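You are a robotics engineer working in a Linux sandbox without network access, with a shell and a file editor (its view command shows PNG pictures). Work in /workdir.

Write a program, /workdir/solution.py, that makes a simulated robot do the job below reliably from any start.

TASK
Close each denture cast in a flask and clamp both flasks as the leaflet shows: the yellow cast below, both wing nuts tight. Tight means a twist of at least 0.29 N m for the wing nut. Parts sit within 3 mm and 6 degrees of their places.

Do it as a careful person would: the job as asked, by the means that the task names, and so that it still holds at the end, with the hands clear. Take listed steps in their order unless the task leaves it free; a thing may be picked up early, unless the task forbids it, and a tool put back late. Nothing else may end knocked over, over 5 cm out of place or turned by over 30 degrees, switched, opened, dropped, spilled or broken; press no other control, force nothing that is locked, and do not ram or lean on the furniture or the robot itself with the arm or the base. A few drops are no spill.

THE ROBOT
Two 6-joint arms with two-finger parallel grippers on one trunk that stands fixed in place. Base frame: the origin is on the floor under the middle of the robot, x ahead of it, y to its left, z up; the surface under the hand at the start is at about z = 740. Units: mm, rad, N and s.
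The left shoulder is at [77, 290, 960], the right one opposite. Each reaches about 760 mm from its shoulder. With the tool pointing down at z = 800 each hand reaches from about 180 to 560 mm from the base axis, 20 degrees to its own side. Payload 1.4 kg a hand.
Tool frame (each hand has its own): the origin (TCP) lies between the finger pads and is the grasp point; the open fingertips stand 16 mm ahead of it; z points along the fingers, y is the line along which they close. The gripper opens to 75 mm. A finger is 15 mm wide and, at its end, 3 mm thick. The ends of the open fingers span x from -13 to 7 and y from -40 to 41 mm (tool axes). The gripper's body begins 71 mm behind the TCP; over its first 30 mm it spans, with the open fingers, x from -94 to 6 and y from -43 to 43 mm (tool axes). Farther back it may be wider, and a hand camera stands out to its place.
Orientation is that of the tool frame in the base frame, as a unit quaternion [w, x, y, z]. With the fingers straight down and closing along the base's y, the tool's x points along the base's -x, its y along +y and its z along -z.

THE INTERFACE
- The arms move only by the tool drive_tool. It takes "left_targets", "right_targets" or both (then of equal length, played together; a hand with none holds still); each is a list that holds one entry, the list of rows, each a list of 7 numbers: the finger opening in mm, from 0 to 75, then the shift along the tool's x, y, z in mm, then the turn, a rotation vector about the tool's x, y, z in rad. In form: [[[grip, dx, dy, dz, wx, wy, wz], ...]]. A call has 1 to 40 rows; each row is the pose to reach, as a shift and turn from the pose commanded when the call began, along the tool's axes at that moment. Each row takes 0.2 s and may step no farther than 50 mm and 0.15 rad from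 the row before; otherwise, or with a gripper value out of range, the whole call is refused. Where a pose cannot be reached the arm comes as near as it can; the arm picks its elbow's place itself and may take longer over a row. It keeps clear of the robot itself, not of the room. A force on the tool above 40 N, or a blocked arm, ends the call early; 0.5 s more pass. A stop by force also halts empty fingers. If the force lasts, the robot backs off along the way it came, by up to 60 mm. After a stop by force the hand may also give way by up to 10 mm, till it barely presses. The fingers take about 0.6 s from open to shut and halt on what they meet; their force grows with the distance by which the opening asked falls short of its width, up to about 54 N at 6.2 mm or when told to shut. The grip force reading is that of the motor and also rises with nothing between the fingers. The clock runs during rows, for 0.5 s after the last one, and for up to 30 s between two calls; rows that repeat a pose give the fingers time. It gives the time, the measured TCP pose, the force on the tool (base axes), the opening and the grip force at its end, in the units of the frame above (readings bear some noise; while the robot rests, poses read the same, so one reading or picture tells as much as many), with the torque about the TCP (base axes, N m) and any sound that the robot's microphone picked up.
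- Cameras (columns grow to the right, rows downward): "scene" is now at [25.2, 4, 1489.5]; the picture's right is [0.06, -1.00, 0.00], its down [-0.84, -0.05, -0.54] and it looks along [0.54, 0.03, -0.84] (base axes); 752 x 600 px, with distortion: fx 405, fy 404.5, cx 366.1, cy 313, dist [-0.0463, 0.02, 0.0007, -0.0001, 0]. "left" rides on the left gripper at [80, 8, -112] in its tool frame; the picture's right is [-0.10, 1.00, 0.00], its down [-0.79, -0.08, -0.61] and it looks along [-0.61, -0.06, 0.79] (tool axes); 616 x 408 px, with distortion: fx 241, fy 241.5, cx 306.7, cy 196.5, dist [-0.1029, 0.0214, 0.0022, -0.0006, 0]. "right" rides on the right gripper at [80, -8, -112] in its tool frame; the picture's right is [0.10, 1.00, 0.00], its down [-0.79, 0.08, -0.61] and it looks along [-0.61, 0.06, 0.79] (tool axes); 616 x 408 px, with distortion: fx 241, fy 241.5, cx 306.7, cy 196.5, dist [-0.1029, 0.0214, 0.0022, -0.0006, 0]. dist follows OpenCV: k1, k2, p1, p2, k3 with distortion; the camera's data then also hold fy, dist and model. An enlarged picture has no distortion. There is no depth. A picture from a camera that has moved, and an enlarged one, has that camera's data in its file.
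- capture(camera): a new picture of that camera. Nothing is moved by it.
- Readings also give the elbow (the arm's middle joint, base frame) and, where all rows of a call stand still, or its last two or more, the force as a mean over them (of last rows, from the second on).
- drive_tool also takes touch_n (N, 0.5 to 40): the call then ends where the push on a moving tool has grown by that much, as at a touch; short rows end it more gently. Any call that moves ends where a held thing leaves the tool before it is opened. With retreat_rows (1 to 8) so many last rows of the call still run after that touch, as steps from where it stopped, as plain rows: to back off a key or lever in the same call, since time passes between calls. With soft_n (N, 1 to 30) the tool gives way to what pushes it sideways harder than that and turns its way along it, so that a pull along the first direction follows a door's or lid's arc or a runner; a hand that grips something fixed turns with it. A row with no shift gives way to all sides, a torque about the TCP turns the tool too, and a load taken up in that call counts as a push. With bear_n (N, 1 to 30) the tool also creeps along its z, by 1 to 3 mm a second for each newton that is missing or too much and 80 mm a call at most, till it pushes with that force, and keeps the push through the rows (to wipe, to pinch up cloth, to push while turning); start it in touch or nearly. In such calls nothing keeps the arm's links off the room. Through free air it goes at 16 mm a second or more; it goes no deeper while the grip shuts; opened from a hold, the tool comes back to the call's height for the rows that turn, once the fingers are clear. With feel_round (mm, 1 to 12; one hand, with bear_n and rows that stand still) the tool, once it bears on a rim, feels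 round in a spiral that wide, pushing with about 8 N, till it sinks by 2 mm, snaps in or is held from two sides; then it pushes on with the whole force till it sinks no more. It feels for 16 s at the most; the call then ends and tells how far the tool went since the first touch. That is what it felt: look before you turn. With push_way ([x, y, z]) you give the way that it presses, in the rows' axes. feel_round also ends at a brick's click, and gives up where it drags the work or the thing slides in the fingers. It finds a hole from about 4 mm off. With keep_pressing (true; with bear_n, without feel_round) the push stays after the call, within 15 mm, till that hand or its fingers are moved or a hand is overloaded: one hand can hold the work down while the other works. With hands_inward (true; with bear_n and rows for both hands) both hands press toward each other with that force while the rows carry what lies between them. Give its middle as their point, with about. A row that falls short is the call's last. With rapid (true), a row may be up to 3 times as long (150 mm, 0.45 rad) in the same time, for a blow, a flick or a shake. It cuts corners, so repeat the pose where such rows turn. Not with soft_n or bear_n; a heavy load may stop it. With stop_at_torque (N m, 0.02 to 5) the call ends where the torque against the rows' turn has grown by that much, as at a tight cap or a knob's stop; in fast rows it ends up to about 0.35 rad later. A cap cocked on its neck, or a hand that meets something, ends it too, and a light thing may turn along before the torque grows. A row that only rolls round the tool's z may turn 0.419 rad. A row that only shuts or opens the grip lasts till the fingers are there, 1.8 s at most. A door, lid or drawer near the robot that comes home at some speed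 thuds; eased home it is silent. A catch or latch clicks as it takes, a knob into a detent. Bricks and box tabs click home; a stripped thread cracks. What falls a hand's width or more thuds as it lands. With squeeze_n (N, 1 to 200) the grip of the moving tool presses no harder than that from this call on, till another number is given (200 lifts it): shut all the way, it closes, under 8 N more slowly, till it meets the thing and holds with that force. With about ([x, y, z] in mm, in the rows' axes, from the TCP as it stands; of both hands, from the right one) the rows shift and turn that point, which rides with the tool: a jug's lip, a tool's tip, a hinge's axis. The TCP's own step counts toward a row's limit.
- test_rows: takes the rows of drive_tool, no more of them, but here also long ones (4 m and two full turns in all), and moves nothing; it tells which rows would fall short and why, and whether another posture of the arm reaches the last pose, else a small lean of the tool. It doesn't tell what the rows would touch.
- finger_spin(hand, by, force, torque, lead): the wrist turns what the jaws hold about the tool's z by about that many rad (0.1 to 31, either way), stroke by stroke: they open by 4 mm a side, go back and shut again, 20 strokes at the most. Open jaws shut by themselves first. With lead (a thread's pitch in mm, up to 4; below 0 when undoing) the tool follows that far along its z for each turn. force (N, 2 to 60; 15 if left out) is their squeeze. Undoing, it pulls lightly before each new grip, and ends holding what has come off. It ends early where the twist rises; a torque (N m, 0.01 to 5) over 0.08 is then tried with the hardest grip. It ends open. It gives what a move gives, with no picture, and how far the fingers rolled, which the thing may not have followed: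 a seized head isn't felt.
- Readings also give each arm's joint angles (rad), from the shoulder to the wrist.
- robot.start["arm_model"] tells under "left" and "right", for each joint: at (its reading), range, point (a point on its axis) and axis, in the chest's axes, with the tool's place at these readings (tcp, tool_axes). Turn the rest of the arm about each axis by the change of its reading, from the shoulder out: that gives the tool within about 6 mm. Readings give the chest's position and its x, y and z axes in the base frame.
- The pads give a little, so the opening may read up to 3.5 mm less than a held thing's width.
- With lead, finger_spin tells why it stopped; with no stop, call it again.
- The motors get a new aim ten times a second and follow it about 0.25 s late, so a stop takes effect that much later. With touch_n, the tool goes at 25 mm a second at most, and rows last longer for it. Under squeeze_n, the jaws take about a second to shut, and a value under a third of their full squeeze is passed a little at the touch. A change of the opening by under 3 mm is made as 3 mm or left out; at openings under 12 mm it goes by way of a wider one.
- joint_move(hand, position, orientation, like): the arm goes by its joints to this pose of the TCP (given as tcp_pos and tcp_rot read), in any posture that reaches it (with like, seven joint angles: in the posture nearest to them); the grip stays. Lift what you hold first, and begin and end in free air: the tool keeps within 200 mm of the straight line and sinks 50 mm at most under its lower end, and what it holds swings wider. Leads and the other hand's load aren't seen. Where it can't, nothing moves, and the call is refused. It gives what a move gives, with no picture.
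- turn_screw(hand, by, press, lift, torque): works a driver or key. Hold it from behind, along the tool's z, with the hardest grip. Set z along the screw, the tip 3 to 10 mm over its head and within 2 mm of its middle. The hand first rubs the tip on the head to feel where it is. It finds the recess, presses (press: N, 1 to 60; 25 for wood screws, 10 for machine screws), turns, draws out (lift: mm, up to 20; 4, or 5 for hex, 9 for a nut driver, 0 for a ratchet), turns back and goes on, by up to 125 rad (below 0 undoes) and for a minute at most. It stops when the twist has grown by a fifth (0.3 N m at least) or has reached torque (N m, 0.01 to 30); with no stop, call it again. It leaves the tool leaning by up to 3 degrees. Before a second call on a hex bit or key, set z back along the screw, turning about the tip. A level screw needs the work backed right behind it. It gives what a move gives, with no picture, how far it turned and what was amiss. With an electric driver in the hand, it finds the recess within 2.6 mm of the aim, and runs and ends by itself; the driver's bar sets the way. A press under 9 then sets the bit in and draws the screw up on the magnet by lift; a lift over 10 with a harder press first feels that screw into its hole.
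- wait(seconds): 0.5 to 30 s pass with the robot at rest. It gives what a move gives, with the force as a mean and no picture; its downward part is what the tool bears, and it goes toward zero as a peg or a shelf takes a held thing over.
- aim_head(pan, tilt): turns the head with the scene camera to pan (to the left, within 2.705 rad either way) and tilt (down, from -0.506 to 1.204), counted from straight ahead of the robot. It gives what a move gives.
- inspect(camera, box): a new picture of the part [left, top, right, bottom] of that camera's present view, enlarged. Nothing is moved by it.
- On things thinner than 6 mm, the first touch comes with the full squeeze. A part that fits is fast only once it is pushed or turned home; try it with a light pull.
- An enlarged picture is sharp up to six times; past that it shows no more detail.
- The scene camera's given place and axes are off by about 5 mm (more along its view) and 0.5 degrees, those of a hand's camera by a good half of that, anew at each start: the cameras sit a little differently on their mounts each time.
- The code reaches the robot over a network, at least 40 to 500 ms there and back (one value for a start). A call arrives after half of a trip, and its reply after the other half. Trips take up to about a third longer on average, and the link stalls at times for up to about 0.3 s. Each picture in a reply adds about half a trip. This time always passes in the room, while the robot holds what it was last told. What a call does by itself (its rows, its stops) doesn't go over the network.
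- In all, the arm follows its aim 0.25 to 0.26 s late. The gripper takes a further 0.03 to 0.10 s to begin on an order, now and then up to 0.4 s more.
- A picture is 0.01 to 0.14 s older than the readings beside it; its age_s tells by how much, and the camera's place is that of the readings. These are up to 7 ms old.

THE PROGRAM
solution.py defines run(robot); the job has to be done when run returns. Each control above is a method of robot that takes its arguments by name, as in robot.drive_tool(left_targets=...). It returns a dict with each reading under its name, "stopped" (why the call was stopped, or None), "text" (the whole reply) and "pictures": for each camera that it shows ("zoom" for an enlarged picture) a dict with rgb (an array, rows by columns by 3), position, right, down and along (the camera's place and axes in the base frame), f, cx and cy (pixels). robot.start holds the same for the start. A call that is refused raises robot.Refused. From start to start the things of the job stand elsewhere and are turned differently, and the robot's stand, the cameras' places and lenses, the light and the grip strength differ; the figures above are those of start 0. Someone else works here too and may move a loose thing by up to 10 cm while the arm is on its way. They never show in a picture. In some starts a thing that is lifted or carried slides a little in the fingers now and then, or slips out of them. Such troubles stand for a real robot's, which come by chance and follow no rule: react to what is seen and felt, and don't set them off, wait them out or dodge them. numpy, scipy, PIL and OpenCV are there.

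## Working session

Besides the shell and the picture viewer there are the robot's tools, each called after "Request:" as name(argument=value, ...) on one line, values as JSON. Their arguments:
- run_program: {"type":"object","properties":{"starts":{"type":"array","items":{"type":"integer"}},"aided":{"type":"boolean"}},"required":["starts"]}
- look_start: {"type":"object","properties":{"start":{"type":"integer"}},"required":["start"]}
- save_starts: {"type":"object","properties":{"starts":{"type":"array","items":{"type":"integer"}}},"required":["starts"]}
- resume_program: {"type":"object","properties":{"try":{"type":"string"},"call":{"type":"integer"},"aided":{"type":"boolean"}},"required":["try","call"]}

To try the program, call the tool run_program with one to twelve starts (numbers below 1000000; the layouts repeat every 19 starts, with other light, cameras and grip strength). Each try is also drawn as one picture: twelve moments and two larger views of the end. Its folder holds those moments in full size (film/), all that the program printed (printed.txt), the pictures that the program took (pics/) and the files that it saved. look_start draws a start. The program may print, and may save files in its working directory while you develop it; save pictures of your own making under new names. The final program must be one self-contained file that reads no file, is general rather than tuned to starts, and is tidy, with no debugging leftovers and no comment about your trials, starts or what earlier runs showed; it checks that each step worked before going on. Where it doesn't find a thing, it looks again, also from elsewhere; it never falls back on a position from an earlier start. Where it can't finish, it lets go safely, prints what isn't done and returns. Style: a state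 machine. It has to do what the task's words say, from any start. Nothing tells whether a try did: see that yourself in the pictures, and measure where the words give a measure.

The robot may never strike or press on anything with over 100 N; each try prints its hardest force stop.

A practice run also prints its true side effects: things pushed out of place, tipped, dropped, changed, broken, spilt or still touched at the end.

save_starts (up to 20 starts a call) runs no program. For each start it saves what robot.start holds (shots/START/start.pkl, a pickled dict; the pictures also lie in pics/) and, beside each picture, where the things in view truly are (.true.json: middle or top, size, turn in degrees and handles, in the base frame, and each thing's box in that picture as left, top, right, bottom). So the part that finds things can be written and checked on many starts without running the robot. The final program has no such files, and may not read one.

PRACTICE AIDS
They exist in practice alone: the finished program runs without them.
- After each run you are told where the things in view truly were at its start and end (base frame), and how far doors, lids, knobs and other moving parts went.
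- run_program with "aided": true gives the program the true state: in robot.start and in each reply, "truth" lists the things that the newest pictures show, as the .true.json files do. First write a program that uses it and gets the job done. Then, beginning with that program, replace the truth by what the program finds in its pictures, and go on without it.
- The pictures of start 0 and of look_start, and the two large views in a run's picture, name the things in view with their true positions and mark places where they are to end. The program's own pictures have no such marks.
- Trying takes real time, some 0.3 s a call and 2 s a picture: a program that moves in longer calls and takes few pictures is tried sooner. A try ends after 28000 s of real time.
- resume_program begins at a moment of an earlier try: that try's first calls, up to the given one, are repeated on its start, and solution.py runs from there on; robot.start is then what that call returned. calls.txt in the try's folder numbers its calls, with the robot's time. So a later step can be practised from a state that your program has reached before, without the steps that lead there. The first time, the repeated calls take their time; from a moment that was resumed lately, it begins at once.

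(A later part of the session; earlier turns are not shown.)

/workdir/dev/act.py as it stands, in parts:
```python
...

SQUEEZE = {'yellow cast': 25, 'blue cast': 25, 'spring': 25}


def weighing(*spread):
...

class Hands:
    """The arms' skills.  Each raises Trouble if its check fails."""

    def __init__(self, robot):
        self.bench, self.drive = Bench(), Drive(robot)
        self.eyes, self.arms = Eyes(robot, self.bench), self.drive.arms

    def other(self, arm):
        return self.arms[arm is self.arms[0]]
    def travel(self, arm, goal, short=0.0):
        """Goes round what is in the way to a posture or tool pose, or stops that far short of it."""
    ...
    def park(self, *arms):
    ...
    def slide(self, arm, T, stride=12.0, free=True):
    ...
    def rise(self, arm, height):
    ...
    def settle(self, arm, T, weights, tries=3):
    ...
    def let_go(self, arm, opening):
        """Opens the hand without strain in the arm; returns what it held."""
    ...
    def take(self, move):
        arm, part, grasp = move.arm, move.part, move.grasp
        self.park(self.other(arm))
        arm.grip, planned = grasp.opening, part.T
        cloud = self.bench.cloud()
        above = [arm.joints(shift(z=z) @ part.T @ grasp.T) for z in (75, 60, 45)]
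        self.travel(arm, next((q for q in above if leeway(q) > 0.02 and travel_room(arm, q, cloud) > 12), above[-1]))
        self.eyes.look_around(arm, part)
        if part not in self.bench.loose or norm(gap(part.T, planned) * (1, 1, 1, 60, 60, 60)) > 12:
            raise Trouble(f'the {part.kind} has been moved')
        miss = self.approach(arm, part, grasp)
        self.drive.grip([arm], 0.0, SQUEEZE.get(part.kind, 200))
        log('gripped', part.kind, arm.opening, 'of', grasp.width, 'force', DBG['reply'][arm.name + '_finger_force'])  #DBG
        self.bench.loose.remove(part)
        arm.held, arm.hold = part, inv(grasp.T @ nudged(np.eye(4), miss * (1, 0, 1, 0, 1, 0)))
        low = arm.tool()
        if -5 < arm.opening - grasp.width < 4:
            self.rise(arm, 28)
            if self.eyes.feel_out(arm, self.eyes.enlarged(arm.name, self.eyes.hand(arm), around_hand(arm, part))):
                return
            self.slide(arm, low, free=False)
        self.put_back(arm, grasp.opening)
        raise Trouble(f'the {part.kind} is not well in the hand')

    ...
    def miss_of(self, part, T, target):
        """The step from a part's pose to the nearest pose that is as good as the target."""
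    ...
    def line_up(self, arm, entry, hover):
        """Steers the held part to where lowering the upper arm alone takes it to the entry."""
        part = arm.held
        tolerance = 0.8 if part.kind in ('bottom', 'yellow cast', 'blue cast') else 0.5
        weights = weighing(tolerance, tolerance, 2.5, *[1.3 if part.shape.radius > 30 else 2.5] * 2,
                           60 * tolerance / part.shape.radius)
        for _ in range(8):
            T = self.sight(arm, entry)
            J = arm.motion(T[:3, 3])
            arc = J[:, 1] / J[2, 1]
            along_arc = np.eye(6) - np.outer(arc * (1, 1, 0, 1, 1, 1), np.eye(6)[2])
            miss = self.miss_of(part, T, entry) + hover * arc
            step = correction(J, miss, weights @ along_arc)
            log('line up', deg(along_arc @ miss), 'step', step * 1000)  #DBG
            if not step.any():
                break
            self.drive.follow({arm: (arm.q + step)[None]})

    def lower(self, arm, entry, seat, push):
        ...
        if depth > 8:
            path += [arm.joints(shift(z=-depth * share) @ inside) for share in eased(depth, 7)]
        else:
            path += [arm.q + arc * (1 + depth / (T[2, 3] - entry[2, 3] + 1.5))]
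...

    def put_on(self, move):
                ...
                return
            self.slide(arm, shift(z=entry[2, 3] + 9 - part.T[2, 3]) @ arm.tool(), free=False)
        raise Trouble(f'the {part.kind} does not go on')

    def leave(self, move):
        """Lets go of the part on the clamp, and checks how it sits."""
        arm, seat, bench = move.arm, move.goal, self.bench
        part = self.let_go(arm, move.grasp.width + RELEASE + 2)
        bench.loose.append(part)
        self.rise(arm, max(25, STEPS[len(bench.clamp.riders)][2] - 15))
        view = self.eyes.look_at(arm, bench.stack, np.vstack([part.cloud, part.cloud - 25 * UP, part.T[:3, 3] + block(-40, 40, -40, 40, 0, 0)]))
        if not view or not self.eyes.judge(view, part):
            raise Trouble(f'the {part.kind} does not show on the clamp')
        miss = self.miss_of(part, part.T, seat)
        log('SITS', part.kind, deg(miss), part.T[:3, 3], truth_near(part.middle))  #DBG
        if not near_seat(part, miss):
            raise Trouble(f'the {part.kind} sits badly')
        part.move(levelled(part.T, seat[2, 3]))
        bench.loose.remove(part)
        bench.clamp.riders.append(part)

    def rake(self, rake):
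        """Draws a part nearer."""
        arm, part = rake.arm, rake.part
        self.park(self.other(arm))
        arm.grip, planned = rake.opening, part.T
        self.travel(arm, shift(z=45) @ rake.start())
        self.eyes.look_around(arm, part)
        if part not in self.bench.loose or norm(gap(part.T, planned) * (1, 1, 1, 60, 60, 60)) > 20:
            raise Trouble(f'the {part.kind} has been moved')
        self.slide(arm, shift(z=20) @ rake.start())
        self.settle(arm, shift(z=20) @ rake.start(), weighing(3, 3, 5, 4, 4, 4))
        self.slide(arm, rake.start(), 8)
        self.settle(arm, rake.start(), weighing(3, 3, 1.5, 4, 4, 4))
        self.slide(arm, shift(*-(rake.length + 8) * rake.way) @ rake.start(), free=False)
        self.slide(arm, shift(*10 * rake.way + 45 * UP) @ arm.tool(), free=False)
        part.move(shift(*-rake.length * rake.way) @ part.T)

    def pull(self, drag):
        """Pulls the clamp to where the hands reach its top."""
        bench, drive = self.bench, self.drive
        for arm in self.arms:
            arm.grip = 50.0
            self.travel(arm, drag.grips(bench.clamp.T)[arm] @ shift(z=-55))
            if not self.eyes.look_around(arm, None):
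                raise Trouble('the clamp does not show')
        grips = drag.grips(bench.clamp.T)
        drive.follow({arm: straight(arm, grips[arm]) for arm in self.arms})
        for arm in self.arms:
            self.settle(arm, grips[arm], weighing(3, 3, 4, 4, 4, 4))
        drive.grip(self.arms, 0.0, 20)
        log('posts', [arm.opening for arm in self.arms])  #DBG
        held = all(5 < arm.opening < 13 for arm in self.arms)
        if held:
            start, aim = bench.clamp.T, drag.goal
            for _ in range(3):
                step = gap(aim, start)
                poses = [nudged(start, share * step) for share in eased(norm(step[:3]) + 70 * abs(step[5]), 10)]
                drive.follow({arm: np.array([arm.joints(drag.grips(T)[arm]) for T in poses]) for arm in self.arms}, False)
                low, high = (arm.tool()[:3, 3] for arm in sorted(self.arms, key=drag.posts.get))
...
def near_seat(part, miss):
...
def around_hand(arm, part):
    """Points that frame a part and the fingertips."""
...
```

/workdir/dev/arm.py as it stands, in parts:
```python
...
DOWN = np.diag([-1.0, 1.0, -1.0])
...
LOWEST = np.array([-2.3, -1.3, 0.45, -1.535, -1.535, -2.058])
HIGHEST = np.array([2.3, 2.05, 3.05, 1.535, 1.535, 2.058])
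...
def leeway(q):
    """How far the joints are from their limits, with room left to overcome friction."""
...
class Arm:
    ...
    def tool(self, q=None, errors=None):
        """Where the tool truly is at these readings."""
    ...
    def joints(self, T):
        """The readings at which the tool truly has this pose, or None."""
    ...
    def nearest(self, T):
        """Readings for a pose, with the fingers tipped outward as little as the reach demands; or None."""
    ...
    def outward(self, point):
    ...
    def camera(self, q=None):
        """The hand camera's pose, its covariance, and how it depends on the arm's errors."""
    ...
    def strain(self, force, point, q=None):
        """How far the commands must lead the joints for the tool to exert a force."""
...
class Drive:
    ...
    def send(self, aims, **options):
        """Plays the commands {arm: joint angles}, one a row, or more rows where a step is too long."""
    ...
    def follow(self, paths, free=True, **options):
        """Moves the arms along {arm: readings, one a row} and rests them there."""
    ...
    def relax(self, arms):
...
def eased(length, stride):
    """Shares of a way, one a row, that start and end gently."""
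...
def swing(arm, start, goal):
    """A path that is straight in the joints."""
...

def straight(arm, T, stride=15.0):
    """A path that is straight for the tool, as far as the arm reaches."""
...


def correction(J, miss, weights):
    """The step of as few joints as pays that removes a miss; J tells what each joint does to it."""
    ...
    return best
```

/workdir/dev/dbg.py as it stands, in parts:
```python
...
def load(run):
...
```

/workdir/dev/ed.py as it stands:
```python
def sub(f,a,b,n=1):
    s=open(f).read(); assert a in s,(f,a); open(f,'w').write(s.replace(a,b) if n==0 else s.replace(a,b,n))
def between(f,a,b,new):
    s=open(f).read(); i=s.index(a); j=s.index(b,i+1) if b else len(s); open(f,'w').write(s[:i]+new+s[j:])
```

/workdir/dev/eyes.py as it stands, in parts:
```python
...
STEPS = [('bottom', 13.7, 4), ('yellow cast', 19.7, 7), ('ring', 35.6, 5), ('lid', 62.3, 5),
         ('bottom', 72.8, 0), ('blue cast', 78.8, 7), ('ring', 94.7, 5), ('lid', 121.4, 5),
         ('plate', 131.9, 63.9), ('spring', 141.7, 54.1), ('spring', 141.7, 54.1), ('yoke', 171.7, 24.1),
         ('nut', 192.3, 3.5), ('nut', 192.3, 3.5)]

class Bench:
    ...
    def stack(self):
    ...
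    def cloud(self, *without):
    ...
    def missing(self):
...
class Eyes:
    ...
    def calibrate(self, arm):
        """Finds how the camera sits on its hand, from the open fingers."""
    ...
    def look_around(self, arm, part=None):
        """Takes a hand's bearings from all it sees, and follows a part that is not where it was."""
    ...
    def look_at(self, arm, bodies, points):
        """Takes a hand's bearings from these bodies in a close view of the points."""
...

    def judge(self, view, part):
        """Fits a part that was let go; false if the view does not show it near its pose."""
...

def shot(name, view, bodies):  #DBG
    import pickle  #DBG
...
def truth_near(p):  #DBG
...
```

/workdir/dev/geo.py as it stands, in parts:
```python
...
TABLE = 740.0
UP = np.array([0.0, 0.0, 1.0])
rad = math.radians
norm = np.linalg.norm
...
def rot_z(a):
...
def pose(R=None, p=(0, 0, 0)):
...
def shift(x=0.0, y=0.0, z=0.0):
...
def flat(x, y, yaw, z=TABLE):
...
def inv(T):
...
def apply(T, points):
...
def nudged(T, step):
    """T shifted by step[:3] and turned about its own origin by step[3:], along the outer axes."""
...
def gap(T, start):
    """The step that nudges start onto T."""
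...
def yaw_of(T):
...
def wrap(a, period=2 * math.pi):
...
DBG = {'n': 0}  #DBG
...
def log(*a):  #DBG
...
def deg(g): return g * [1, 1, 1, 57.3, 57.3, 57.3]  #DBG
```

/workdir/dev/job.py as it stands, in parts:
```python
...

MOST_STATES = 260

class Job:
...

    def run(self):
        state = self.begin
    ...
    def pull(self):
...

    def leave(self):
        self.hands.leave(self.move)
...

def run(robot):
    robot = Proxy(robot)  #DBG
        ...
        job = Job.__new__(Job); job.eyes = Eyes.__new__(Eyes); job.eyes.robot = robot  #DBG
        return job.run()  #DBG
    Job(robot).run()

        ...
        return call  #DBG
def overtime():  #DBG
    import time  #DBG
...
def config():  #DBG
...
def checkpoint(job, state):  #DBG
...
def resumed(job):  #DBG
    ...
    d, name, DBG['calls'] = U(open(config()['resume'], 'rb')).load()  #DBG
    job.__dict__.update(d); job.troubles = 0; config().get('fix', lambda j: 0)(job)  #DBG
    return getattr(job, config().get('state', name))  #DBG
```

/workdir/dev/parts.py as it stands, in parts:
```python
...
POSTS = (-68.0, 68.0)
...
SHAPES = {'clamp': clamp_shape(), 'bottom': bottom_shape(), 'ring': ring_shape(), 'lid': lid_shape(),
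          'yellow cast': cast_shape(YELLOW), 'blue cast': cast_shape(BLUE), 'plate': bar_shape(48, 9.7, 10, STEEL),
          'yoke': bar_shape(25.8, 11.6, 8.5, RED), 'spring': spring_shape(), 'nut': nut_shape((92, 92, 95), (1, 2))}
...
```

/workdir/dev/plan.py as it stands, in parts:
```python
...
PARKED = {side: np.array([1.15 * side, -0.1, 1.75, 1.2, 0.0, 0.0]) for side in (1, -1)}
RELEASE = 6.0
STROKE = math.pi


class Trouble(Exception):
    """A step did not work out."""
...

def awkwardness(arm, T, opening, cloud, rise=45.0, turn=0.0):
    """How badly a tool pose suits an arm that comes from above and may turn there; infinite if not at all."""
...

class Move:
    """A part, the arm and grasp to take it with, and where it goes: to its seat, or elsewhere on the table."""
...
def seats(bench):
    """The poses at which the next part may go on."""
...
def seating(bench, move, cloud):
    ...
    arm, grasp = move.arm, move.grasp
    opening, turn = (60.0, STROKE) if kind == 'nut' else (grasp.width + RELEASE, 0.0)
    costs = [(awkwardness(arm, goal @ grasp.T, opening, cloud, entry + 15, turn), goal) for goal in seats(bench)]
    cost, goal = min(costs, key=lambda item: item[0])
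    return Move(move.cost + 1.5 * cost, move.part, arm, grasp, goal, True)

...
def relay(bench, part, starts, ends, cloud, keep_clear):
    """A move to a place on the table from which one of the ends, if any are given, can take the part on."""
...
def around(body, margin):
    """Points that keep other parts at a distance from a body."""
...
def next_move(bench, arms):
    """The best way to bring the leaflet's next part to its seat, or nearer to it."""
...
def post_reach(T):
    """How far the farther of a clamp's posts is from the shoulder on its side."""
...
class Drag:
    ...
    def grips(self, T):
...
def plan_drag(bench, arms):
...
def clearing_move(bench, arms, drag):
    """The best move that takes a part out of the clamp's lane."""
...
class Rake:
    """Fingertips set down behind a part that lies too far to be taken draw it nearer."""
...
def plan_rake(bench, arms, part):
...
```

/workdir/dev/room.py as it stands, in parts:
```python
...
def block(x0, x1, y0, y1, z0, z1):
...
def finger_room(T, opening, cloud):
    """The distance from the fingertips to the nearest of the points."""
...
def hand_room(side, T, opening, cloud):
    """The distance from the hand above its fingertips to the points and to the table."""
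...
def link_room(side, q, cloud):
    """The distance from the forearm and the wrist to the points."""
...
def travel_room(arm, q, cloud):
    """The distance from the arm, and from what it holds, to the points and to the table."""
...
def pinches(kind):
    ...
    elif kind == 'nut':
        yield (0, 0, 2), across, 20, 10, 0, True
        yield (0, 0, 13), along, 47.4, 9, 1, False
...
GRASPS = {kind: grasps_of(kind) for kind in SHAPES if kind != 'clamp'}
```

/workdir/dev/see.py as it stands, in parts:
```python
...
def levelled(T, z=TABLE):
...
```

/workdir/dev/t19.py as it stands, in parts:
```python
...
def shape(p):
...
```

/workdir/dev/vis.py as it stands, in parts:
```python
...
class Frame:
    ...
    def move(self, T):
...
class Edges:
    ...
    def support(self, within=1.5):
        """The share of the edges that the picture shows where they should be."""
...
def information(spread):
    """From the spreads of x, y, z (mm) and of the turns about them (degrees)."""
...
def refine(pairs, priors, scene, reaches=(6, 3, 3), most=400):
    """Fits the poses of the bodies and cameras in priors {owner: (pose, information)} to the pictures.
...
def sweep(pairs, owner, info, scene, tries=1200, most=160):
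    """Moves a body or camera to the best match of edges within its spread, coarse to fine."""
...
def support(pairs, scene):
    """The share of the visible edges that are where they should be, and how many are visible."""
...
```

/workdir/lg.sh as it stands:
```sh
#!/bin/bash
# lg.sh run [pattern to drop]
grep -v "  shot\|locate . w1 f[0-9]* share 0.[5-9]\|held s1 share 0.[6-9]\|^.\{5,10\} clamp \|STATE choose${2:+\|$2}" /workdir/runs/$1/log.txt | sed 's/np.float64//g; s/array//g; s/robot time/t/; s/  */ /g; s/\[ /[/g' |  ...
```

```bash
cd /workdir/dev; export OMP_NUM_THREADS=1; mkdir -p bak; cp geo.py mdl.py parts.py vis.py arm.py room.py see.py eyes.py plan.py act.py job.py bak/
python3 - <<'E'
from ed import *
sub('eyes.py',"('nut', 192.3, 3.5), ('nut', 192.3, 3.5)","('nut', 192.6, 3.2), ('nut', 192.6, 3.2)")
between('eyes.py','    def judge','def shot','''    def judge(self, view, part, spreads=(1.2, 3, 7), shares=1.0):
        """Fits a part that was let go; false if the view does not show it near its pose."""
        scene, pairs, before = self.bench.bodies + view.camera.riders, [(view, part)], part.T
        for spread in spreads:
            part.move(before)
            info = information(spread * np.ones(6) * shares)
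            sweep(pairs, part, info, scene)
            refine(pairs, {part: (before, info)}, scene, (4, 3, 2))
            share, seen = support(pairs, scene)
            log(f'  judge s{spread} share {share:.2f} seen {seen:.0f}', deg(gap(part.T, before)))  #DBG
            if share > 0.5:
                shot('judge', view, scene)  #DBG
                return True
        part.move(before)
        return False


''')
# planning: no turn in awkwardness
sub('plan.py',"STROKE = math.pi\n","HALF_STROKE = rad(100)\n")
between('plan.py','def awkwardness','class Move','''def awkwardness(arm, T, opening, cloud, rise=45.0):
    """How badly a tool pose suits an arm that comes from above; infinite if not at all."""
    poses, postures = [T, shift(z=rise) @ T], []
    for T in poses:
        postures.append(arm.joints(T))
        if leeway(postures[-1]) < 0.02:
            return np.inf
    near, room = cloud[abs(cloud - T[:3, 3]).max(1) < 330], 99.0
    for T, q in zip(poses, postures):
        room = min(room, finger_room(T, opening, near) + 5, hand_room(arm.side, T, opening, near), link_room(arm.side, q, near))
        if room < 6:
            return np.inf
    roll, lean = abs(postures[0][5]), abs(postures[0][4])
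    return 0.15 * roll + 0.5 * lean + max(16 - room, 0) / 5 + 8 * max(0.12 - min(map(leeway, postures)), 0)


def heading_from(arm, T):
    """How far a downward tool is turned from pointing its camera at the shoulder."""
    out = arm.outward(T[:3, 3])
    return wrap(yaw_of(T @ pose(DOWN)) - math.atan2(out[1], out[0]))


''')
sub('plan.py',"""    opening, turn = (60.0, STROKE) if kind == 'nut' else (grasp.width + RELEASE, 0.0)
    costs = [(awkwardness(arm, goal @ grasp.T, opening, cloud, entry + 15, turn), goal) for goal in seats(bench)]
    cost, goal = min(costs, key=lambda item: item[0])
""","""    goals = [goal for goal in seats(bench) if kind != 'nut' or rad(70) < heading_from(arm, goal @ grasp.T) < HALF_STROKE]
    costs = [(awkwardness(arm, goal @ grasp.T, grasp.width + RELEASE, cloud, entry + 15), goal) for goal in goals]
    cost, goal = min(costs, key=lambda item: item[0], default=(np.inf, None))
""")
sub('room.py',"yield (0, 0, 2), across, 20, 10, 0, True","yield (0, 0, 3), across, 20, 10, 0, True")
sub('act.py',"*[1.3 if part.shape.radius > 30 else 2.5] * 2,","*[2.5 if part.kind == 'spring' else 1.3] * 2,")
sub('act.py',"""        bench.clamp.riders.append(part)

""","""        bench.clamp.riders.append(part)

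    def roll(self, screw, start, end, stride):
        \"\"\"The path on which the hand turns about a nut and follows its thread.\"\"\"
        path = [screw.arm.nearest(screw.grip(start + share * (end - start))) for share in eased(abs(end - start), stride)]
        if any(q is None for q in path):
            raise Trouble('the hand cannot turn round the nut')
        return np.array(path)

    def turn(self, screw, end, push=0.0):
        \"\"\"Turns the gripped nut on to a heading; returns the twist that is read there.\"\"\"
        arm, nut = screw.arm, screw.nut
        rapid = not push and screw.heading - end > rad(60)
        path = self.roll(screw, screw.heading, end, 0.3 if rapid else 0.11)
        aims = arm.aims(path) + [arm.strain(-push * UP, nut.T[:3, 3], q) for q in path]
        screw.advance(end)
        self.drive.send({arm: [*aims, aims[-1], aims[-1]]}, rapid=rapid, stop_at_torque=0.9)
        log('turn', round(math.degrees(end)), (arm.q - path[-1]) * 1000, arm.force, arm.torque * 100, arm.opening)  #DBG
        return arm.torque[2]

    def start_thread(self, move):
        \"\"\"Gives the nut on the post's tip its first half turn, and tries it with a light pull.\"\"\"
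        arm, nut = move.arm, move.part
        nut.move(flat(*move.goal[:2, 3], yaw_of(nut.T), nut.T[2, 3]))
        screw = Screw(arm, nut, heading_from(arm, arm.tool()))
        screw.hand = inv(nut.T) @ arm.tool() @ arm.hold @ inv(nut.T)
        screw.hand = inv(arm.hold)
        first = screw.heading
        for end in np.linspace(first, -HALF_STROKE, 4)[1:]:
            screw.idle.append(self.turn(screw, end, 5))
            if screw.idle[-1] > 0.4:
                self.turn(screw, first + 0.1)
                raise Trouble('the nut is cocked on its post')
        self.drive.relax([arm])
        low = arm.tool()[2, 3]
        self.rise(arm, 8)
        log('pull', arm.tool()[2, 3] - low, arm.force)  #DBG
        if arm.tool()[2, 3] > low + 2.5:
            raise Trouble('the thread has not taken')
        threaded = nut.T
        self.let_go(arm, NUT_OPENING).move(threaded)
        self.bench.clamp.riders.append(nut)
        return screw

    def see_nut(self, screw):
        \"\"\"Finds how a nut on its post stands and how far it has come down.\"\"\"
        arm, nut = screw.arm, screw.nut
        points = np.vstack([around_hand(arm, nut), apply(nut.T, block(-35, 35, -35, 35, -25, 0))])
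        view = self.eyes.look_at(arm, [body for body in self.bench.stack if body is not nut], points)
        if not view or not self.eyes.judge(view, nut, (1, 2, 5), np.array([0.8, 0.8, 0.8, 0.5, 0.5, 7])):
            raise Trouble('the nut does not show on its post')
        nut.move(levelled(nut.T, nut.T[2, 3]))
        log('nut', nut.T[:3, 3], math.degrees(yaw_of(nut.T)), truth_near(nut.middle))  #DBG

    def regrip(self, screw):
        \"\"\"Takes a nut on its post between the wings, as early in the stroke as they allow.\"\"\"
        arm = screw.arm
        arm.grip = NUT_OPENING
        if norm(arm.tool()[:3, 3] - screw.grip(0)[:3, 3]) > 10:
            self.park(self.other(arm))
            screw.start_over()
            self.travel(arm, arm.nearest(shift(z=32) @ screw.grip(screw.heading)))
            self.eyes.look_around(arm)
            self.see_nut(screw)
            screw.start_over()
            self.settle(arm, shift(z=32) @ screw.grip(screw.heading), weighing(2, 2, 8, 4, 4, 6), 2)
            self.slide(arm, screw.grip(screw.heading), 8)
        for _ in range(4):
            screw.start_over()
            heading = heading_from(arm, arm.tool())
            if abs(heading - screw.heading) > rad(6):
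                self.drive.follow({arm: self.roll(screw, heading, screw.heading, 0.3)}, False, rapid=True)
            self.see_nut(screw)
            if abs(wrap(screw.wings() - heading_from(arm, arm.tool()), math.pi)) < rad(9):
                break
        screw.heading = heading_from(arm, arm.tool())
        screw.take_anew()
        self.settle(arm, screw.grip(screw.heading), weighing(1.5, 1.5, 1.2, 3, 3, 5), 2)
        self.drive.grip([arm], 0.0)
        if not 15 < arm.opening < 23:
            raise Trouble('the fingers did not close on the nut')

    def wind(self, screw, twist):
        \"\"\"Turns a nut on its post for one stroke, or till it resists with this twist; returns the angle.\"\"\"
        self.regrip(screw)
        first = screw.heading
        while screw.heading > -HALF_STROKE and screw.twist < twist:
            reading = self.turn(screw, max(screw.heading - screw.step(twist), -HALF_STROKE))
            screw.twist = reading - np.median(screw.idle)
            if screw.height() > 3:
                screw.idle.append(reading)
        self.drive.relax([screw.arm])
        self.drive.grip([screw.arm], NUT_OPENING)
        log('wound', round(math.degrees(first - screw.heading)), 'twist', float(screw.twist), 'height', float(screw.height()))  #DBG
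        return first - screw.heading

""")
sub('act.py',"        screw.hand = inv(nut.T) @ arm.tool() @ arm.hold @ inv(nut.T)\n        screw.hand = inv(arm.hold)\n","")
sub('act.py',"screw = Screw(arm, nut, heading_from(arm, arm.tool()))","screw = Screw(arm, nut)")
sub('act.py',"        screw.take_anew()\n","")
sub('act.py','''class Hands:''','''class Screw:
    """A nut on its post, the arm that turns it, and the twist that it last resisted with."""

    def __init__(self, arm, nut):
        self.arm, self.nut = arm, nut
        self.heading, self.twist, self.idle = heading_from(arm, arm.tool()), 0.0, []
        self.hold = arm.hold

    def grip(self, heading):
        """The tool's pose on the nut at a heading."""
        foot = self.nut.T[:3, 3]
        out = self.arm.outward(foot)
        T = pose(rot_z(math.atan2(out[1], out[0]) + heading) @ DOWN, foot + NUT_GRIP_HEIGHT * UP)
        if self.arm.held:
            return self.nut.T @ pose(rot_z(heading - self.heading)) @ inv(self.arm.hold)
        return T

    def wings(self):
        out = self.arm.outward(self.nut.T[:3, 3])
        return yaw_of(self.nut.T) - math.atan2(out[1], out[0])

    def start_over(self):
        """Sets the heading to the earliest one of a stroke that is in line with the wings."""
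        self.heading = HALF_STROKE - (HALF_STROKE - self.wings()) % math.pi

    def advance(self, heading):
        angle = heading - self.heading
        self.nut.move(self.nut.T @ pose(rot_z(angle), (0, 0, THREAD_PITCH * angle / (2 * math.pi))))
        self.heading = heading

    def height(self):
        return self.nut.T[2, 3] - TABLE - YOKE_TOP

    def step(self, twist):
        """How far to turn before feeling the twist again."""
        if self.twist > 0.08:
            return rad(np.clip(80 * (twist - self.twist), 6, 30))
        return rad(100 if self.height() > 1.5 else 50)


class Hands:''')
sub('act.py',"        self.hold = arm.hold\n","")
sub('act.py',"""        foot = self.nut.T[:3, 3]
        out = self.arm.outward(foot)
        T = pose(rot_z(math.atan2(out[1], out[0]) + heading) @ DOWN, foot + NUT_GRIP_HEIGHT * UP)
        if self.arm.held:
            return self.nut.T @ pose(rot_z(heading - self.heading)) @ inv(self.arm.hold)
        return T
""","""        if self.arm.held:
            return self.nut.T @ pose(rot_z(heading - self.heading)) @ inv(self.arm.hold)
        return self.nut.T @ pose(rot_z(heading - self.wings()) @ DOWN, NUT_GRIP_HEIGHT * UP)
""")
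sub('act.py',"'spring': 25}\n","'spring': 25}\nNUT_OPENING, NUT_GRIP_HEIGHT, THREAD_PITCH, YOKE_TOP = 62.0, 20.0, 1.5, 183.3\n")
sub('act.py',"turns about a nut and follows its thread","turns about a nut")
E
grep -n "def travel" -A6 act.py
```

```text
58:    def travel(self, arm, goal, short=0.0):
59-        """Goes round what is in the way to a posture or tool pose, or stops that far short of it."""
60-        goal = arm.joints(goal) if goal.ndim == 2 else goal
61-        if leeway(goal) < -0.03:
62-            raise Trouble('a pose is out of reach')
63-        other = self.other(arm)
64-        cloud = np.vstack([self.bench.cloud(), hand_points(other, other.tool(), other.opening)])
```

```bash
cd /workdir/dev; export OMP_NUM_THREADS=1
python3 - <<'E'
from ed import *
sub('act.py',"""        screw.advance(end)
        self.drive.send({arm: [*aims, aims[-1], aims[-1]]}, rapid=rapid, stop_at_torque=0.9)
""","""        try:
            self.drive.send({arm: [*aims, aims[-1], aims[-1]]}, rapid=rapid, stop_at_torque=0.9)
        except Stopped:
            end, screw.twist = heading_from(arm, arm.tool()), NEARLY_TIGHT
            raise
        finally:
            screw.advance(end)
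""")
sub('act.py',"NUT_OPENING, NUT","# Twists beyond the wrist's friction, N m; the job asks for 0.29.\nSNUG, NEARLY_TIGHT, TIGHT = 0.12, 0.42, 0.5\nNUT_OPENING, NUT")
sub('act.py',"        goal = arm.joints(goal) if goal.ndim == 2 else goal\n        if leeway(goal) < -0.03:","        goal = arm.nearest(goal) if goal.ndim == 2 else goal\n        if leeway(goal) < -0.03:")
sub('act.py',"self.travel(arm, arm.nearest(shift(z=32) @ screw.grip(screw.heading)))","self.travel(arm, shift(z=32) @ screw.grip(screw.heading))")
sub('act.py',"""        self.travel(arm, next((q for q in above if leeway(q) > 0.02 and travel_room(arm, q, cloud) > 12), above[-1]))""",
"""        self.travel(arm, next((q for q in above if leeway(q) > 0.02 and travel_room(arm, q, cloud) > 12),
                              shift(z=45) @ part.T @ grasp.T))""")
sub('act.py',"""            path += [arm.joints(shift(z=-depth * share) @ inside) for share in eased(depth, 7)]
""","""            path += list(reached(arm, [shift(z=-depth * share) @ inside for share in eased(depth, 7)], path[-1]))
""")
sub('act.py',"""        path = [screw.arm.nearest(screw.grip(start + share * (end - start))) for share in eased(abs(end - start), stride)]
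        if any(q is None for q in path):
            raise Trouble('the hand cannot turn round the nut')
        return np.array(path)
""","""        return reached(screw.arm, [screw.grip(start + share * (end - start)) for share in eased(abs(end - start), stride)])
""")
sub('act.py',"np.array([arm.joints(drag.grips(T)[arm]) for T in poses])","reached(arm, [drag.grips(T)[arm] for T in poses])")
between('arm.py','def straight','def correction','''def reached(arm, poses, start=None):
    """The path through some tool poses, as far as the arm reaches."""
    path = [arm.q if start is None else start]
    for q in map(arm.nearest, poses):
        path.append(path[-1] if q is None else np.clip(q, LOWEST, HIGHEST))
    return np.array(path[1:])


def straight(arm, T, stride=15.0):
    """A path that is straight for the tool."""
    start = arm.tool()
    step = gap(T, start)
    return reached(arm, [nudged(start, share * step) for share in eased(norm(step[:3]) + 200 * norm(step[3:]), stride)])


''')
between('act.py','    def leave(self','    def roll','''    def leave(self, move):
        """Lets go of the part on the clamp."""
        self.bench.loose.append(self.let_go(move.arm, move.grasp.width + RELEASE + 2))
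        self.rise(move.arm, max(25, STEPS[len(self.bench.clamp.riders)][2] - 15))

    def check(self, move):
        """Looks whether a part that was let go over the clamp sits as it should; if not, it stays loose."""
        arm, part, seat, bench = move.arm, move.part, move.goal, self.bench
        for guess in (part.T, seat, part.T):
            part.move(guess)
            points = np.vstack([part.cloud, part.cloud - 25 * UP, part.T[:3, 3] + block(-40, 40, -40, 40, 0, 0)])
            view = self.eyes.look_at(arm, bench.stack, points)
            if view and self.eyes.judge(view, part):
                break
            self.rise(arm, 12)
        else:
            bench.loose.remove(part)
            raise Trouble(f'the {part.kind} does not show on the clamp')
        miss = self.miss_of(part, part.T, seat)
        log('SITS', part.kind, deg(miss), part.T[:3, 3], truth_near(part.middle))  #DBG
        if not near_seat(part, miss) or part.kind == 'nut':
            raise Trouble(f'the {part.kind} sits badly')
        part.move(levelled(part.T, seat[2, 3]))
        bench.loose.remove(part)
        bench.clamp.riders.append(part)

    def lift_off(self, move):
        """Raises the held part over what guides it, if it is on the clamp."""
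        arm = move.arm
        offset = (arm.tool() @ arm.hold)[:3, 3] - move.goal[:3, 3]
        height = STEPS[len(self.bench.clamp.riders)][2] + 9 - offset[2]
        if norm(offset[:2]) < 30 and height > 0:
            self.rise(arm, height)

    def free(self, arm):
        """Opens a hand that carries nothing, and raises it if it is at work."""
        if arm.opening > arm.grip + 2 or arm.grip == 0:
            self.drive.relax([arm])
            self.drive.grip([arm], min(arm.opening + 16, 75.0))
        if travel_room(arm, arm.q, self.bench.cloud()) < 12:
            self.rise(arm, 30)

''')
sub('act.py',"""            self.slide(arm, shift(z=entry[2, 3] + 9 - part.T[2, 3]) @ arm.tool(), free=False)
""","""            self.lift_off(move)
""")
between('job.py','MOST_STATES =','def run(robot)','''MOST_STATES, MOST_TROUBLES = 400, 30


class Job:
    """The state machine: each state does its work and returns the next state, or None at the end."""

    def __init__(self, robot):
        self.hands = Hands(robot)
        self.bench, self.eyes, self.arms = self.hands.bench, self.hands.eyes, self.hands.arms
        self.move, self.drag, self.screws = None, None, []
        self.troubles, self.pulls, self.attempts, self.surveys, self.turned = 0, 0, 0, 0, 0.0

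    def run(self, failures):
        state = self.begin
        state = resumed(self) or state  #DBG
        for count in itertools.count():
            if checkpoint(self, state): return  #DBG
            try:
                state = state()
            except failures as trouble:
                print(f'{state.__name__}: {trouble}')
                log('TROUBLE', repr(trouble)); blame(trouble)  #DBG
                self.troubles += 1
                state = None if state == self.finish else self.finish if state == self.give_up else self.recover
            if not state:
                return self.report()
            if (self.troubles > MOST_TROUBLES or count > MOST_STATES) and state != self.finish:
                state = self.give_up

    def begin(self):
        for arm in self.arms:
            self.eyes.calibrate(arm)
        self.hands.drive.follow({arm: swing(arm, arm.q, PARKED[arm.side]) for arm in self.arms})
        return self.survey

    def survey(self):
        self.hands.park(*self.arms)
        for turn in (0, -0.3, 0.3):
            self.eyes.survey(turn)
            if not self.bench.missing():
                break
        self.surveys += 1
        return self.choose

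    def choose(self):
        bench = self.bench
        if not bench.clamp:
            return self.look_again('the clamp is not to be found')
        if self.slack():
            return self.wind
        if len(bench.clamp.riders) == len(STEPS):
            return self.finish
        log('clamp', bench.clamp.T[:2, 3], math.degrees(yaw_of(bench.clamp.T)), 'reach', post_reach(bench.clamp.T))  #DBG
        kind, self.attempts = STEPS[len(bench.clamp.riders)][0], 0
        far = not bench.clamp.riders and self.pulls < 3 and post_reach(bench.clamp.T) > 398 + 8 * self.pulls
        self.drag = far and plan_drag(bench, self.arms)
        self.move = self.drag and clearing_move(bench, self.arms, self.drag)
        if self.drag and not self.move:
            return self.pull
        self.move = self.move or next_move(bench, self.arms)
        m = self.move  #DBG
        log('MOVE', m and (m.part.kind, m.arm.name, round(m.cost, 1), 'p', round(math.degrees(m.grasp.pitch)), m.part.T[:2, 3].round(), m.to_seat or m.goal[:2, 3].round()))  #DBG
        if self.move:
            return self.take
        rakes = (plan_rake(bench, self.arms, part) for part in bench.loose if part.kind == kind and part.T[2, 3] < TABLE + 10)
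        self.move = next(filter(None, rakes), None)
        log('RAKE', self.move and (self.move.way, self.move.pitch, self.move.length))  #DBG
        return self.rake if self.move else self.look_again(f'no {kind} is within reach')

    def look_again(self, reason):
        print(reason)
        return self.survey if self.surveys < 3 else self.give_up

    def rake(self):
        self.hands.rake(self.move)
        self.surveys = 0
        return self.survey

    def pull(self):
        self.hands.pull(self.drag)
        self.pulls, self.surveys = self.pulls + 1, 0
        return self.survey

    def take(self):
        self.surveys = 0
        self.hands.take(self.move)
        return self.put_on if self.move.to_seat else self.set_down

    def set_down(self):
        self.hands.set_down(self.move)
        return self.survey if self.bench.missing() else self.choose

    def put_on(self):
        self.hands.put_on(self.move)
        return self.thread if self.move.part.kind == 'nut' else self.leave

    def leave(self):
        self.hands.leave(self.move)
        return self.check

    def check(self):
        self.hands.check(self.move)
        return self.choose

    def thread(self):
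        self.screws.insert(0, self.hands.start_thread(self.move))
        return self.wind

    def wanted_twist(self):
        return TIGHT if len(self.screws) == len(POSTS) else SNUG

    def slack(self):
        return [screw for screw in self.screws if screw.twist < self.wanted_twist()]

    def wind(self):
        """One stroke.  A nut that was tightened may have eased the other, so that is tried again."""
        screw = self.slack()[0]
        self.turned += self.hands.wind(screw, self.wanted_twist())
        if screw in self.slack():
            return self.wind
        for other in self.screws:
            if other is not screw and self.turned > rad(25):
                other.twist = min(other.twist, NEARLY_TIGHT)
        self.turned = 0.0
        self.hands.rise(screw.arm, 32)
        return self.choose

    def recover(self):
        hands, move = self.hands, self.move
        for arm in self.arms:
            if not arm.held:
                hands.free(arm)
            elif arm.opening < max(move.grasp.width - 12, 1.5):
                print(f'the {arm.held.kind} has slipped out of the hand')
                part = hands.let_go(arm, move.grasp.opening)
                if move.to_seat and norm(part.T[:2, 3] - move.goal[:2, 3]) < 30:
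                    self.bench.loose.append(part)
                    hands.rise(arm, 20)
                    return self.check
            else:
                self.attempts += 1
                if move.to_seat:
                    hands.lift_off(move)
                return self.put_on if move.to_seat and self.attempts < 3 else self.put_aside
        return self.survey if self.bench.missing() else self.choose

    def put_aside(self):
        move, bench = self.move, self.bench
        for self.move in relay(bench, move.part, [move], [], bench.cloud(), around(bench.clamp, 45)):
            return self.set_down
        raise Trouble(f'no free place for the {move.part.kind}')

    def give_up(self):
        for arm in self.arms:
            if arm.held:
                if self.move.to_seat:
                    self.hands.lift_off(self.move)
                self.put_aside()()
        return self.finish

    def finish(self):
        for arm in self.arms:
            if arm.held:
                self.hands.lower_away(arm)
            self.hands.free(arm)
        self.hands.park(*self.arms)

    def report(self):
        left = [f'the {kind} is not on' for kind, _, _ in STEPS[len(self.bench.stack[1:]):]]
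        left += ['a wing nut is not tight' for screw in self.screws if screw.twist < NEARLY_TIGHT or screw.height() > 3]
        print('Not done: ' + '; '.join(left) if left else 'Both flasks are clamped and both wing nuts are tight.')


''')
sub('job.py',"return job.run()  #DBG","return job.run(Exception)  #DBG")
sub('job.py',"    Job(robot).run()","    Job(robot).run(Exception)")
sub('job.py',"def overtime():","def blame(t):  #DBG\n    import traceback  #DBG\n    if not isinstance(t, (Trouble, Stopped)): log('BUG', traceback.format_exc())  #DBG\ndef overtime():")
sub('job.py',"job.troubles = 0; config()","job.troubles = 0; [job.__dict__.setdefault(k, v) for k, v in dict(screws=[], attempts=0, surveys=0, turned=0.0).items()]; config()")
sub('job.py',"def run(self, failures):","def run(self):"); sub('job.py',"except failures as","except Exception as"); sub('job.py',"run(Exception)","run()",0)
sub('act.py',"    def free(self, arm):",'''    def lower_away(self, arm):
        """Lowers what a hand still holds till it stands on something, and lets go."""
        path = straight(arm, shift(z=TABLE - 3 - (arm.tool() @ arm.hold)[2, 3]) @ arm.tool())
        try:
            self.drive.follow({arm: path}, False, touch_n=10)
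        except Stopped:
            pass
        self.let_go(arm, arm.opening + 16)

    def free(self, arm):''')
E
./build.sh "cap=3000, resume='/workdir/runs/020_start7/ck506_choose.pkl'"
```

```text
(no output)
```

Request:
resume_program(try="020_start7", call=506, aided=true)

```text
start 7: the program ran to its end; ended at 1382 s after 163 calls; force stops 0; side effects: none; picture: runs/025_start7/film.png
truly, at the start (base frame, mm): flask clamp middle [512.0, -34.0, 838.0], turned -70.0 degrees; flask bottom middle [354.0, 243.0, 753.0], turned -10.0 degrees; yellow denture cast middle [394.0, -383.0, 753.0], turned 165.0 degrees; flask ring middle [461.0, 411.0, 756.0], turned -180.0 degrees; flask lid middle [398.0, -230.0, 745.0], turned -90.0 degrees; flask bottom middle [540.0, 135.0, 753.0], turned 172.0 degrees; blue denture cast middle [534.0, -384.0, 753.0], turned 177.0 degrees; flask ring middle [551.0, 284.0, 756.0], turned 96.0 degrees; flask lid middle [499.0, -250.0, 745.0], turned -90.0 degrees; pressure plate middle [374.0, -83.0, 745.0], turned -91.0 degrees; red yoke middle [627.0, -312.0, 746.0], turned 100.0 degrees; green spring middle [555.0, 412.0, 755.0], turned 171.0 degrees; green spring middle [407.0, 137.0, 755.0], turned -74.0 degrees; wing nut middle [736.0, 247.0, 751.0], turned 52.0 degrees; wing nut middle [710.0, 88.0, 751.0], turned 92.0 degrees
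truly, at the end (base frame, mm): flask clamp middle [374.0, 11.0, 838.0], turned -87.0 degrees; flask bottom middle [372.0, 10.0, 767.0], turned -87.0 degrees; flask ring middle [372.0, 11.0, 792.0], turned -87.0 degrees; flask lid middle [373.0, 11.0, 867.0], turned -87.0 degrees; flask bottom middle [373.0, 11.0, 826.0], turned -87.0 degrees; flask ring middle [373.0, 11.0, 851.0], turned -87.0 degrees; flask lid middle [372.0, 11.0, 807.0], turned -87.0 degrees; pressure plate middle [374.0, 12.0, 877.0], turned 93.0 degrees; red yoke middle [374.0, 12.0, 918.0], turned -87.0 degrees; green spring middle [370.0, 80.0, 896.0], turned 132.0 degrees; green spring middle [376.0, -57.0, 898.0], turned 116.0 degrees; wing nut middle [736.0, 247.0, 751.0], turned 52.0 degrees; wing nut middle [371.0, 79.0, 935.0], turned -26.0 degrees
wind: the fingers did not close on the nut
no nut is within reach
no nut is within reach
no nut is within reach
no nut is within reach
Not done: the nut is not on; a wing nut is not tight
```

```bash
cd /workdir; ./lg.sh 025_start7 '  f [lr]\|judge s1 \|STATE wind\| turn ' | sed "s/'TRUE', 'wing nut', //" | cut -c1-150
```

```text
 0 c506 MOVE ('nut', 'left', (1.5), 'p', 0, ([485.0, 159.0]), True)
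 0 c506 STATE take t None
 15 c513 at grasp [-0.4 0.2 0.6 0.2 0.2 -0.5]
 17 c514 gripped nut 18.9 of 20 force 50.9
 21 c516 STATE put_on t 1085.7
 36 c520 line up [-0.5 -1.9 -3.5 -0.9 -1.5 -0.0] step [0.0 10.8 0.0 0.0 -10.4 8.3]
 40 c522 line up [-0.2 -0.5 -0.4 -0.7 -1.7 -0.0] step [0.0 0.0 0.0 0.0 0.0 0.0]
 47 c523 lowered [-0.3 -1.0 1.3 -1.1 -2.3 -0.0] [-2.1 0.3 2.8]
 49 c524 held s1 share 0.55 seen 70 [0.6 -0.1 0.0 -0.7 -0.4 1.4]
 49 c524 seen [0.5 0.0 1.1 -1.7 -2.8 0.0] ([371.0, 79.0, 944.0], 59.0, 0, [933.0, 956.0])
 49 c524 STATE thread t 1099.7
 115 c529 pull 0.43 [-1.7 2.9 -7.1]
 128 c534 nut [364.4 85.1 931.0] -140.9 ([371.0, 79.0, 943.0], -141.0, 0, [932.0, 955.0])
 167 c540 wound 178 twist -0.02 height 6.93
 171 c543 nut [364.3 85.1 930.4] 42.98 ([371.0, 79.0, 943.0], 43.0, 0, [931.0, 954.0])
 208 c549 wound 176 twist 0.01 height 6.33
 213 c552 nut [364.3 84.9 929.8] -130.8 ([371.0, 79.0, 942.0], -130.0, 0, [931.0, 954.0])
 252 c558 wound 182 twist 0.02 height 5.71
 256 c561 nut [364.2 85.0 929.0] 50.13 ([371.0, 79.0, 941.0], 50.0, 0, [930.0, 953.0])
 294 c568 wound 182 twist 0.01 height 4.99
 299 c571 nut [364.2 84.9 928.3] -129.36 ([371.0, 79.0, 941.0], -129.0, 0, [929.0, 952.0])
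 335 c577 wound 183 twist 0.01 height 4.28
 340 c580 nut [364.1 84.9 927.6] 49.56 ([371.0, 79.0, 940.0], 50.0, 0, [928.0, 951.0])
 379 c588 wound 182 twist 0.0 height 3.58
 384 c591 nut [364.1 84.9 926.9] -131.64 ([371.0, 79.0, 939.0], -131.0, 0, [928.0, 951.0])
 423 c597 wound 182 twist 0.0 height 2.89
 429 c600 nut [364.1 85.0 926.2] 49.53 ([371.0, 79.0, 938.0], 50.0, 0, [927.0, 950.0])
 466 c606 wound 181 twist -0.02 height 2.16
 471 c609 nut [364.2 84.8 925.5] -127.89 ([371.0, 79.0, 938.0], -128.0, 0, [926.0, 949.0])
 508 c615 wound 184 twist 0.01 height 1.39
 514 c618 nut [364.1 85.0 924.8] 51.11 ([371.0, 79.0, 937.0], 51.0, 0, [925.0, 948.0])
 584 c626 wound 184 twist 0.01 height 0.69
 590 c629 nut [364.2 84.9 923.9] -129.18 ([371.0, 79.0, 936.0], -129.0, 0, [925.0, 948.0])
 664 c637 wound 182 twist 0.06 height -0.18
 670 c640 nut [364.3 84.8 923.2] 51.83 ([371.0, 79.0, 935.0], 52.0, 0, [924.0, 947.0])
 679 c643 TROUBLE Trouble('the fingers did not close on the nut')
 679 c643 STATE recover t 1338.1
 697 c649 nut [364.5 84.9 923.4] 52.19 ([371.0, 79.0, 935.0], 52.0, 0, [924.0, 947.0])
 701 c651 nut [364.5 84.9 923.5] 51.84 ([371.0, 79.0, 935.0], 52.0, 0, [924.0, 947.0])
 753 c657 wound 100 twist 0.26 height -0.25
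 754 c658 MOVE None
 755 c658 RAKE None
 755 c658 STATE survey t 1366.7
 764 c663 survey missing []
 764 c663 MOVE None
 764 c663 RAKE None
 764 c663 STATE survey t 1375.0
 769 c666 survey missing []
 769 c666 MOVE None
 769 c666 RAKE None
 769 c666 STATE survey t 1375.0
 773 c669 survey missing []
 774 c669 MOVE None
 774 c669 RAKE None
 774 c669 STATE give_up t 1375.0
 774 c669 STATE finish t 1375.0
wind: the fingers did not close on the nut
no nut is within reach
no nut is within reach
no nut is within reach
no nut is within reach
Not done: the nut is not on; a wing nut is not tight
```

```bash
cd /workdir; grep -n "c64[0-7] " runs/025_start7/log.txt | cut -c1-170; cd dev; export OMP_NUM_THREADS=1
cat > ck.py <<'E'
from job import *
import pickle
def loadck(path):
    class U(pickle.Unpickler):
        def persistent_load(s, p): return None if p[0] == 'robot' else globals()[p[1]] if p[0] == 'class' else SHAPES[p[1]]
    d,name,calls=U(open('/workdir/runs/'+path,'rb')).load();j=Job.__new__(Job);j.__dict__.update(d);return j
E
cat > t26.py <<'E'
from ck import *
j=loadck('025_start7/ck669_choose.pkl');b=j.bench;p=b.loose[0];print(p.T[:3,3],math.degrees(yaw_of(p.T)));arm=j.arms[0]
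cloud=b.cloud(p)
print('tall near',norm(b.tall[:,:2]-p.T[:2,3],axis=1).min())
for g in GRASPS['nut']:
    if g.pitch>.6: print(round(math.degrees(g.pitch)),g.width,round(leeway(arm.joints(p.T@g.T)),2),round(leeway(arm.joints(shift(z=45)@p.T@g.T)),2),end=' | ')
print()
out=arm.outward(p.middle)
for pitch in (30,38,45,52,58,64):
    r=Rake(arm,p,out,rad(pitch),220);T=r.start();print(pitch,leeway(arm.joints(T)),leeway(arm.joints(shift(z=45)@T)),hand_room(1,T,25,cloud),finger_room(T,25,cloud),r.cost(cloud))
E
python3 t26.py
```

```text
175: 670 c640   locate l w1 f681 share 0.68 seen 142 [-0.8 -0.0  0.0 -0.1 -0.1 -0.2]
176: 670 c640   shot 33 at
177: 670 c640   judge s1 share 0.63 seen 79 [ 0.2 -0.1  0.1 -0.0 -0.0  3.4]
178: 670 c640   shot 34 judge
179: 670 c640 nut [364.3  84.8 923.2] 51.83 ('TRUE', 'wing nut', [371.0, 79.0, 935.0], 52.0, 0, [924.0, 947.0])
180: 671 c641   f l n1 [  0.8   0.0 -12.0  -0.9   0.2  -1.6] mm [ 3.0 -1.2  2.9] None [ 1.8 -1.4  0.2]
181: 672 c642   f l n1 [-0.1 -0.1 14.4  0.7 -0.2  0.2] mm [-3.4  1.7 -3.4] None [-0.7 -0.5 -0.1]
182: 679 c643 TROUBLE Trouble('the fingers did not close on the nut')
183: 679 c643 STATE recover robot time 1338.1
184: 693 c646   f l n6 [ 3.7  0.3  3.7 -5.6  0.1 -6.3] mm [ 1.0  1.2 -1.1] None [ 1.0 -0.4  0.8]
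185: 693 c646 STATE choose robot time 1343.1
186: 693 c646 STATE wind robot time 1343.1
187: 695 c647   f l n3 [ 2.7 -1.0  2.3 -4.6  0.5 -1.1] mm [ 1.1  0.7 -0.3] None [ 0.5 -1.4 -0.1]
[731.1 254.6 740.0] 51.63093505464817
tall near 67.46403118690081
38 20 -9.0 -9.0 | 38 20 -9.0 -9.0 | 44 20 -9.0 -9.0 | 44 20 -9.0 -9.0 | 50 20 -9.0 -9.0 | 50 20 -9.0 -9.0 | 38 4 -9.0 -9.0 | 38 4 -9.0 -9.0 | 38 4 -9.0 -9.0 | 38 4 -9.0 -9.0 | 44 4 -9.0 -9.0 | 44 4 -9.0 -9.0 | 44 4 -9.0 -9.0 | 44 4 -9.0 -9.0 | 38 47.4 -9.0 -9.0 | 38 47.4 -9.0 -9.0 | 50 4 -9.0 -9.0 | 50 4 -9.0 -9.0 | 50 4 -9.0 -9.0 | 50 4 -9.0 -9.0 | 44 47.4 -9.0 -9.0 | 44 47.4 -9.0 -9.0 | 55 4 -9.0 -9.0 | 55 4 -9.0 -9.0 | 55 4 -9.0 -9.0 | 55 4 -9.0 -9.0 | 50 47.4 -9.0 -9.0 | 50 47.4 -9.0 -9.0 | 55 47.4 -9.0 -9.0 | 55 47.4 -9.0 -9.0 | 
30 -9.0 -9.0 3.225930653984392 31.60729144454526 inf
38 -9.0 -9.0 5.7784544431199265 32.48385998036737 inf
45 -9.0 -9.0 9.1097978083707 33.19667837775881 inf
52 -9.0 -9.0 8.598319993551286 33.83302705197666 inf
58 -9.0 -9.0 -8.46299049625793 34.27903052248837 inf
64 0.10250754049287099 0.1707437350310392 -25.482562927744993 34.562405393430296 inf
```

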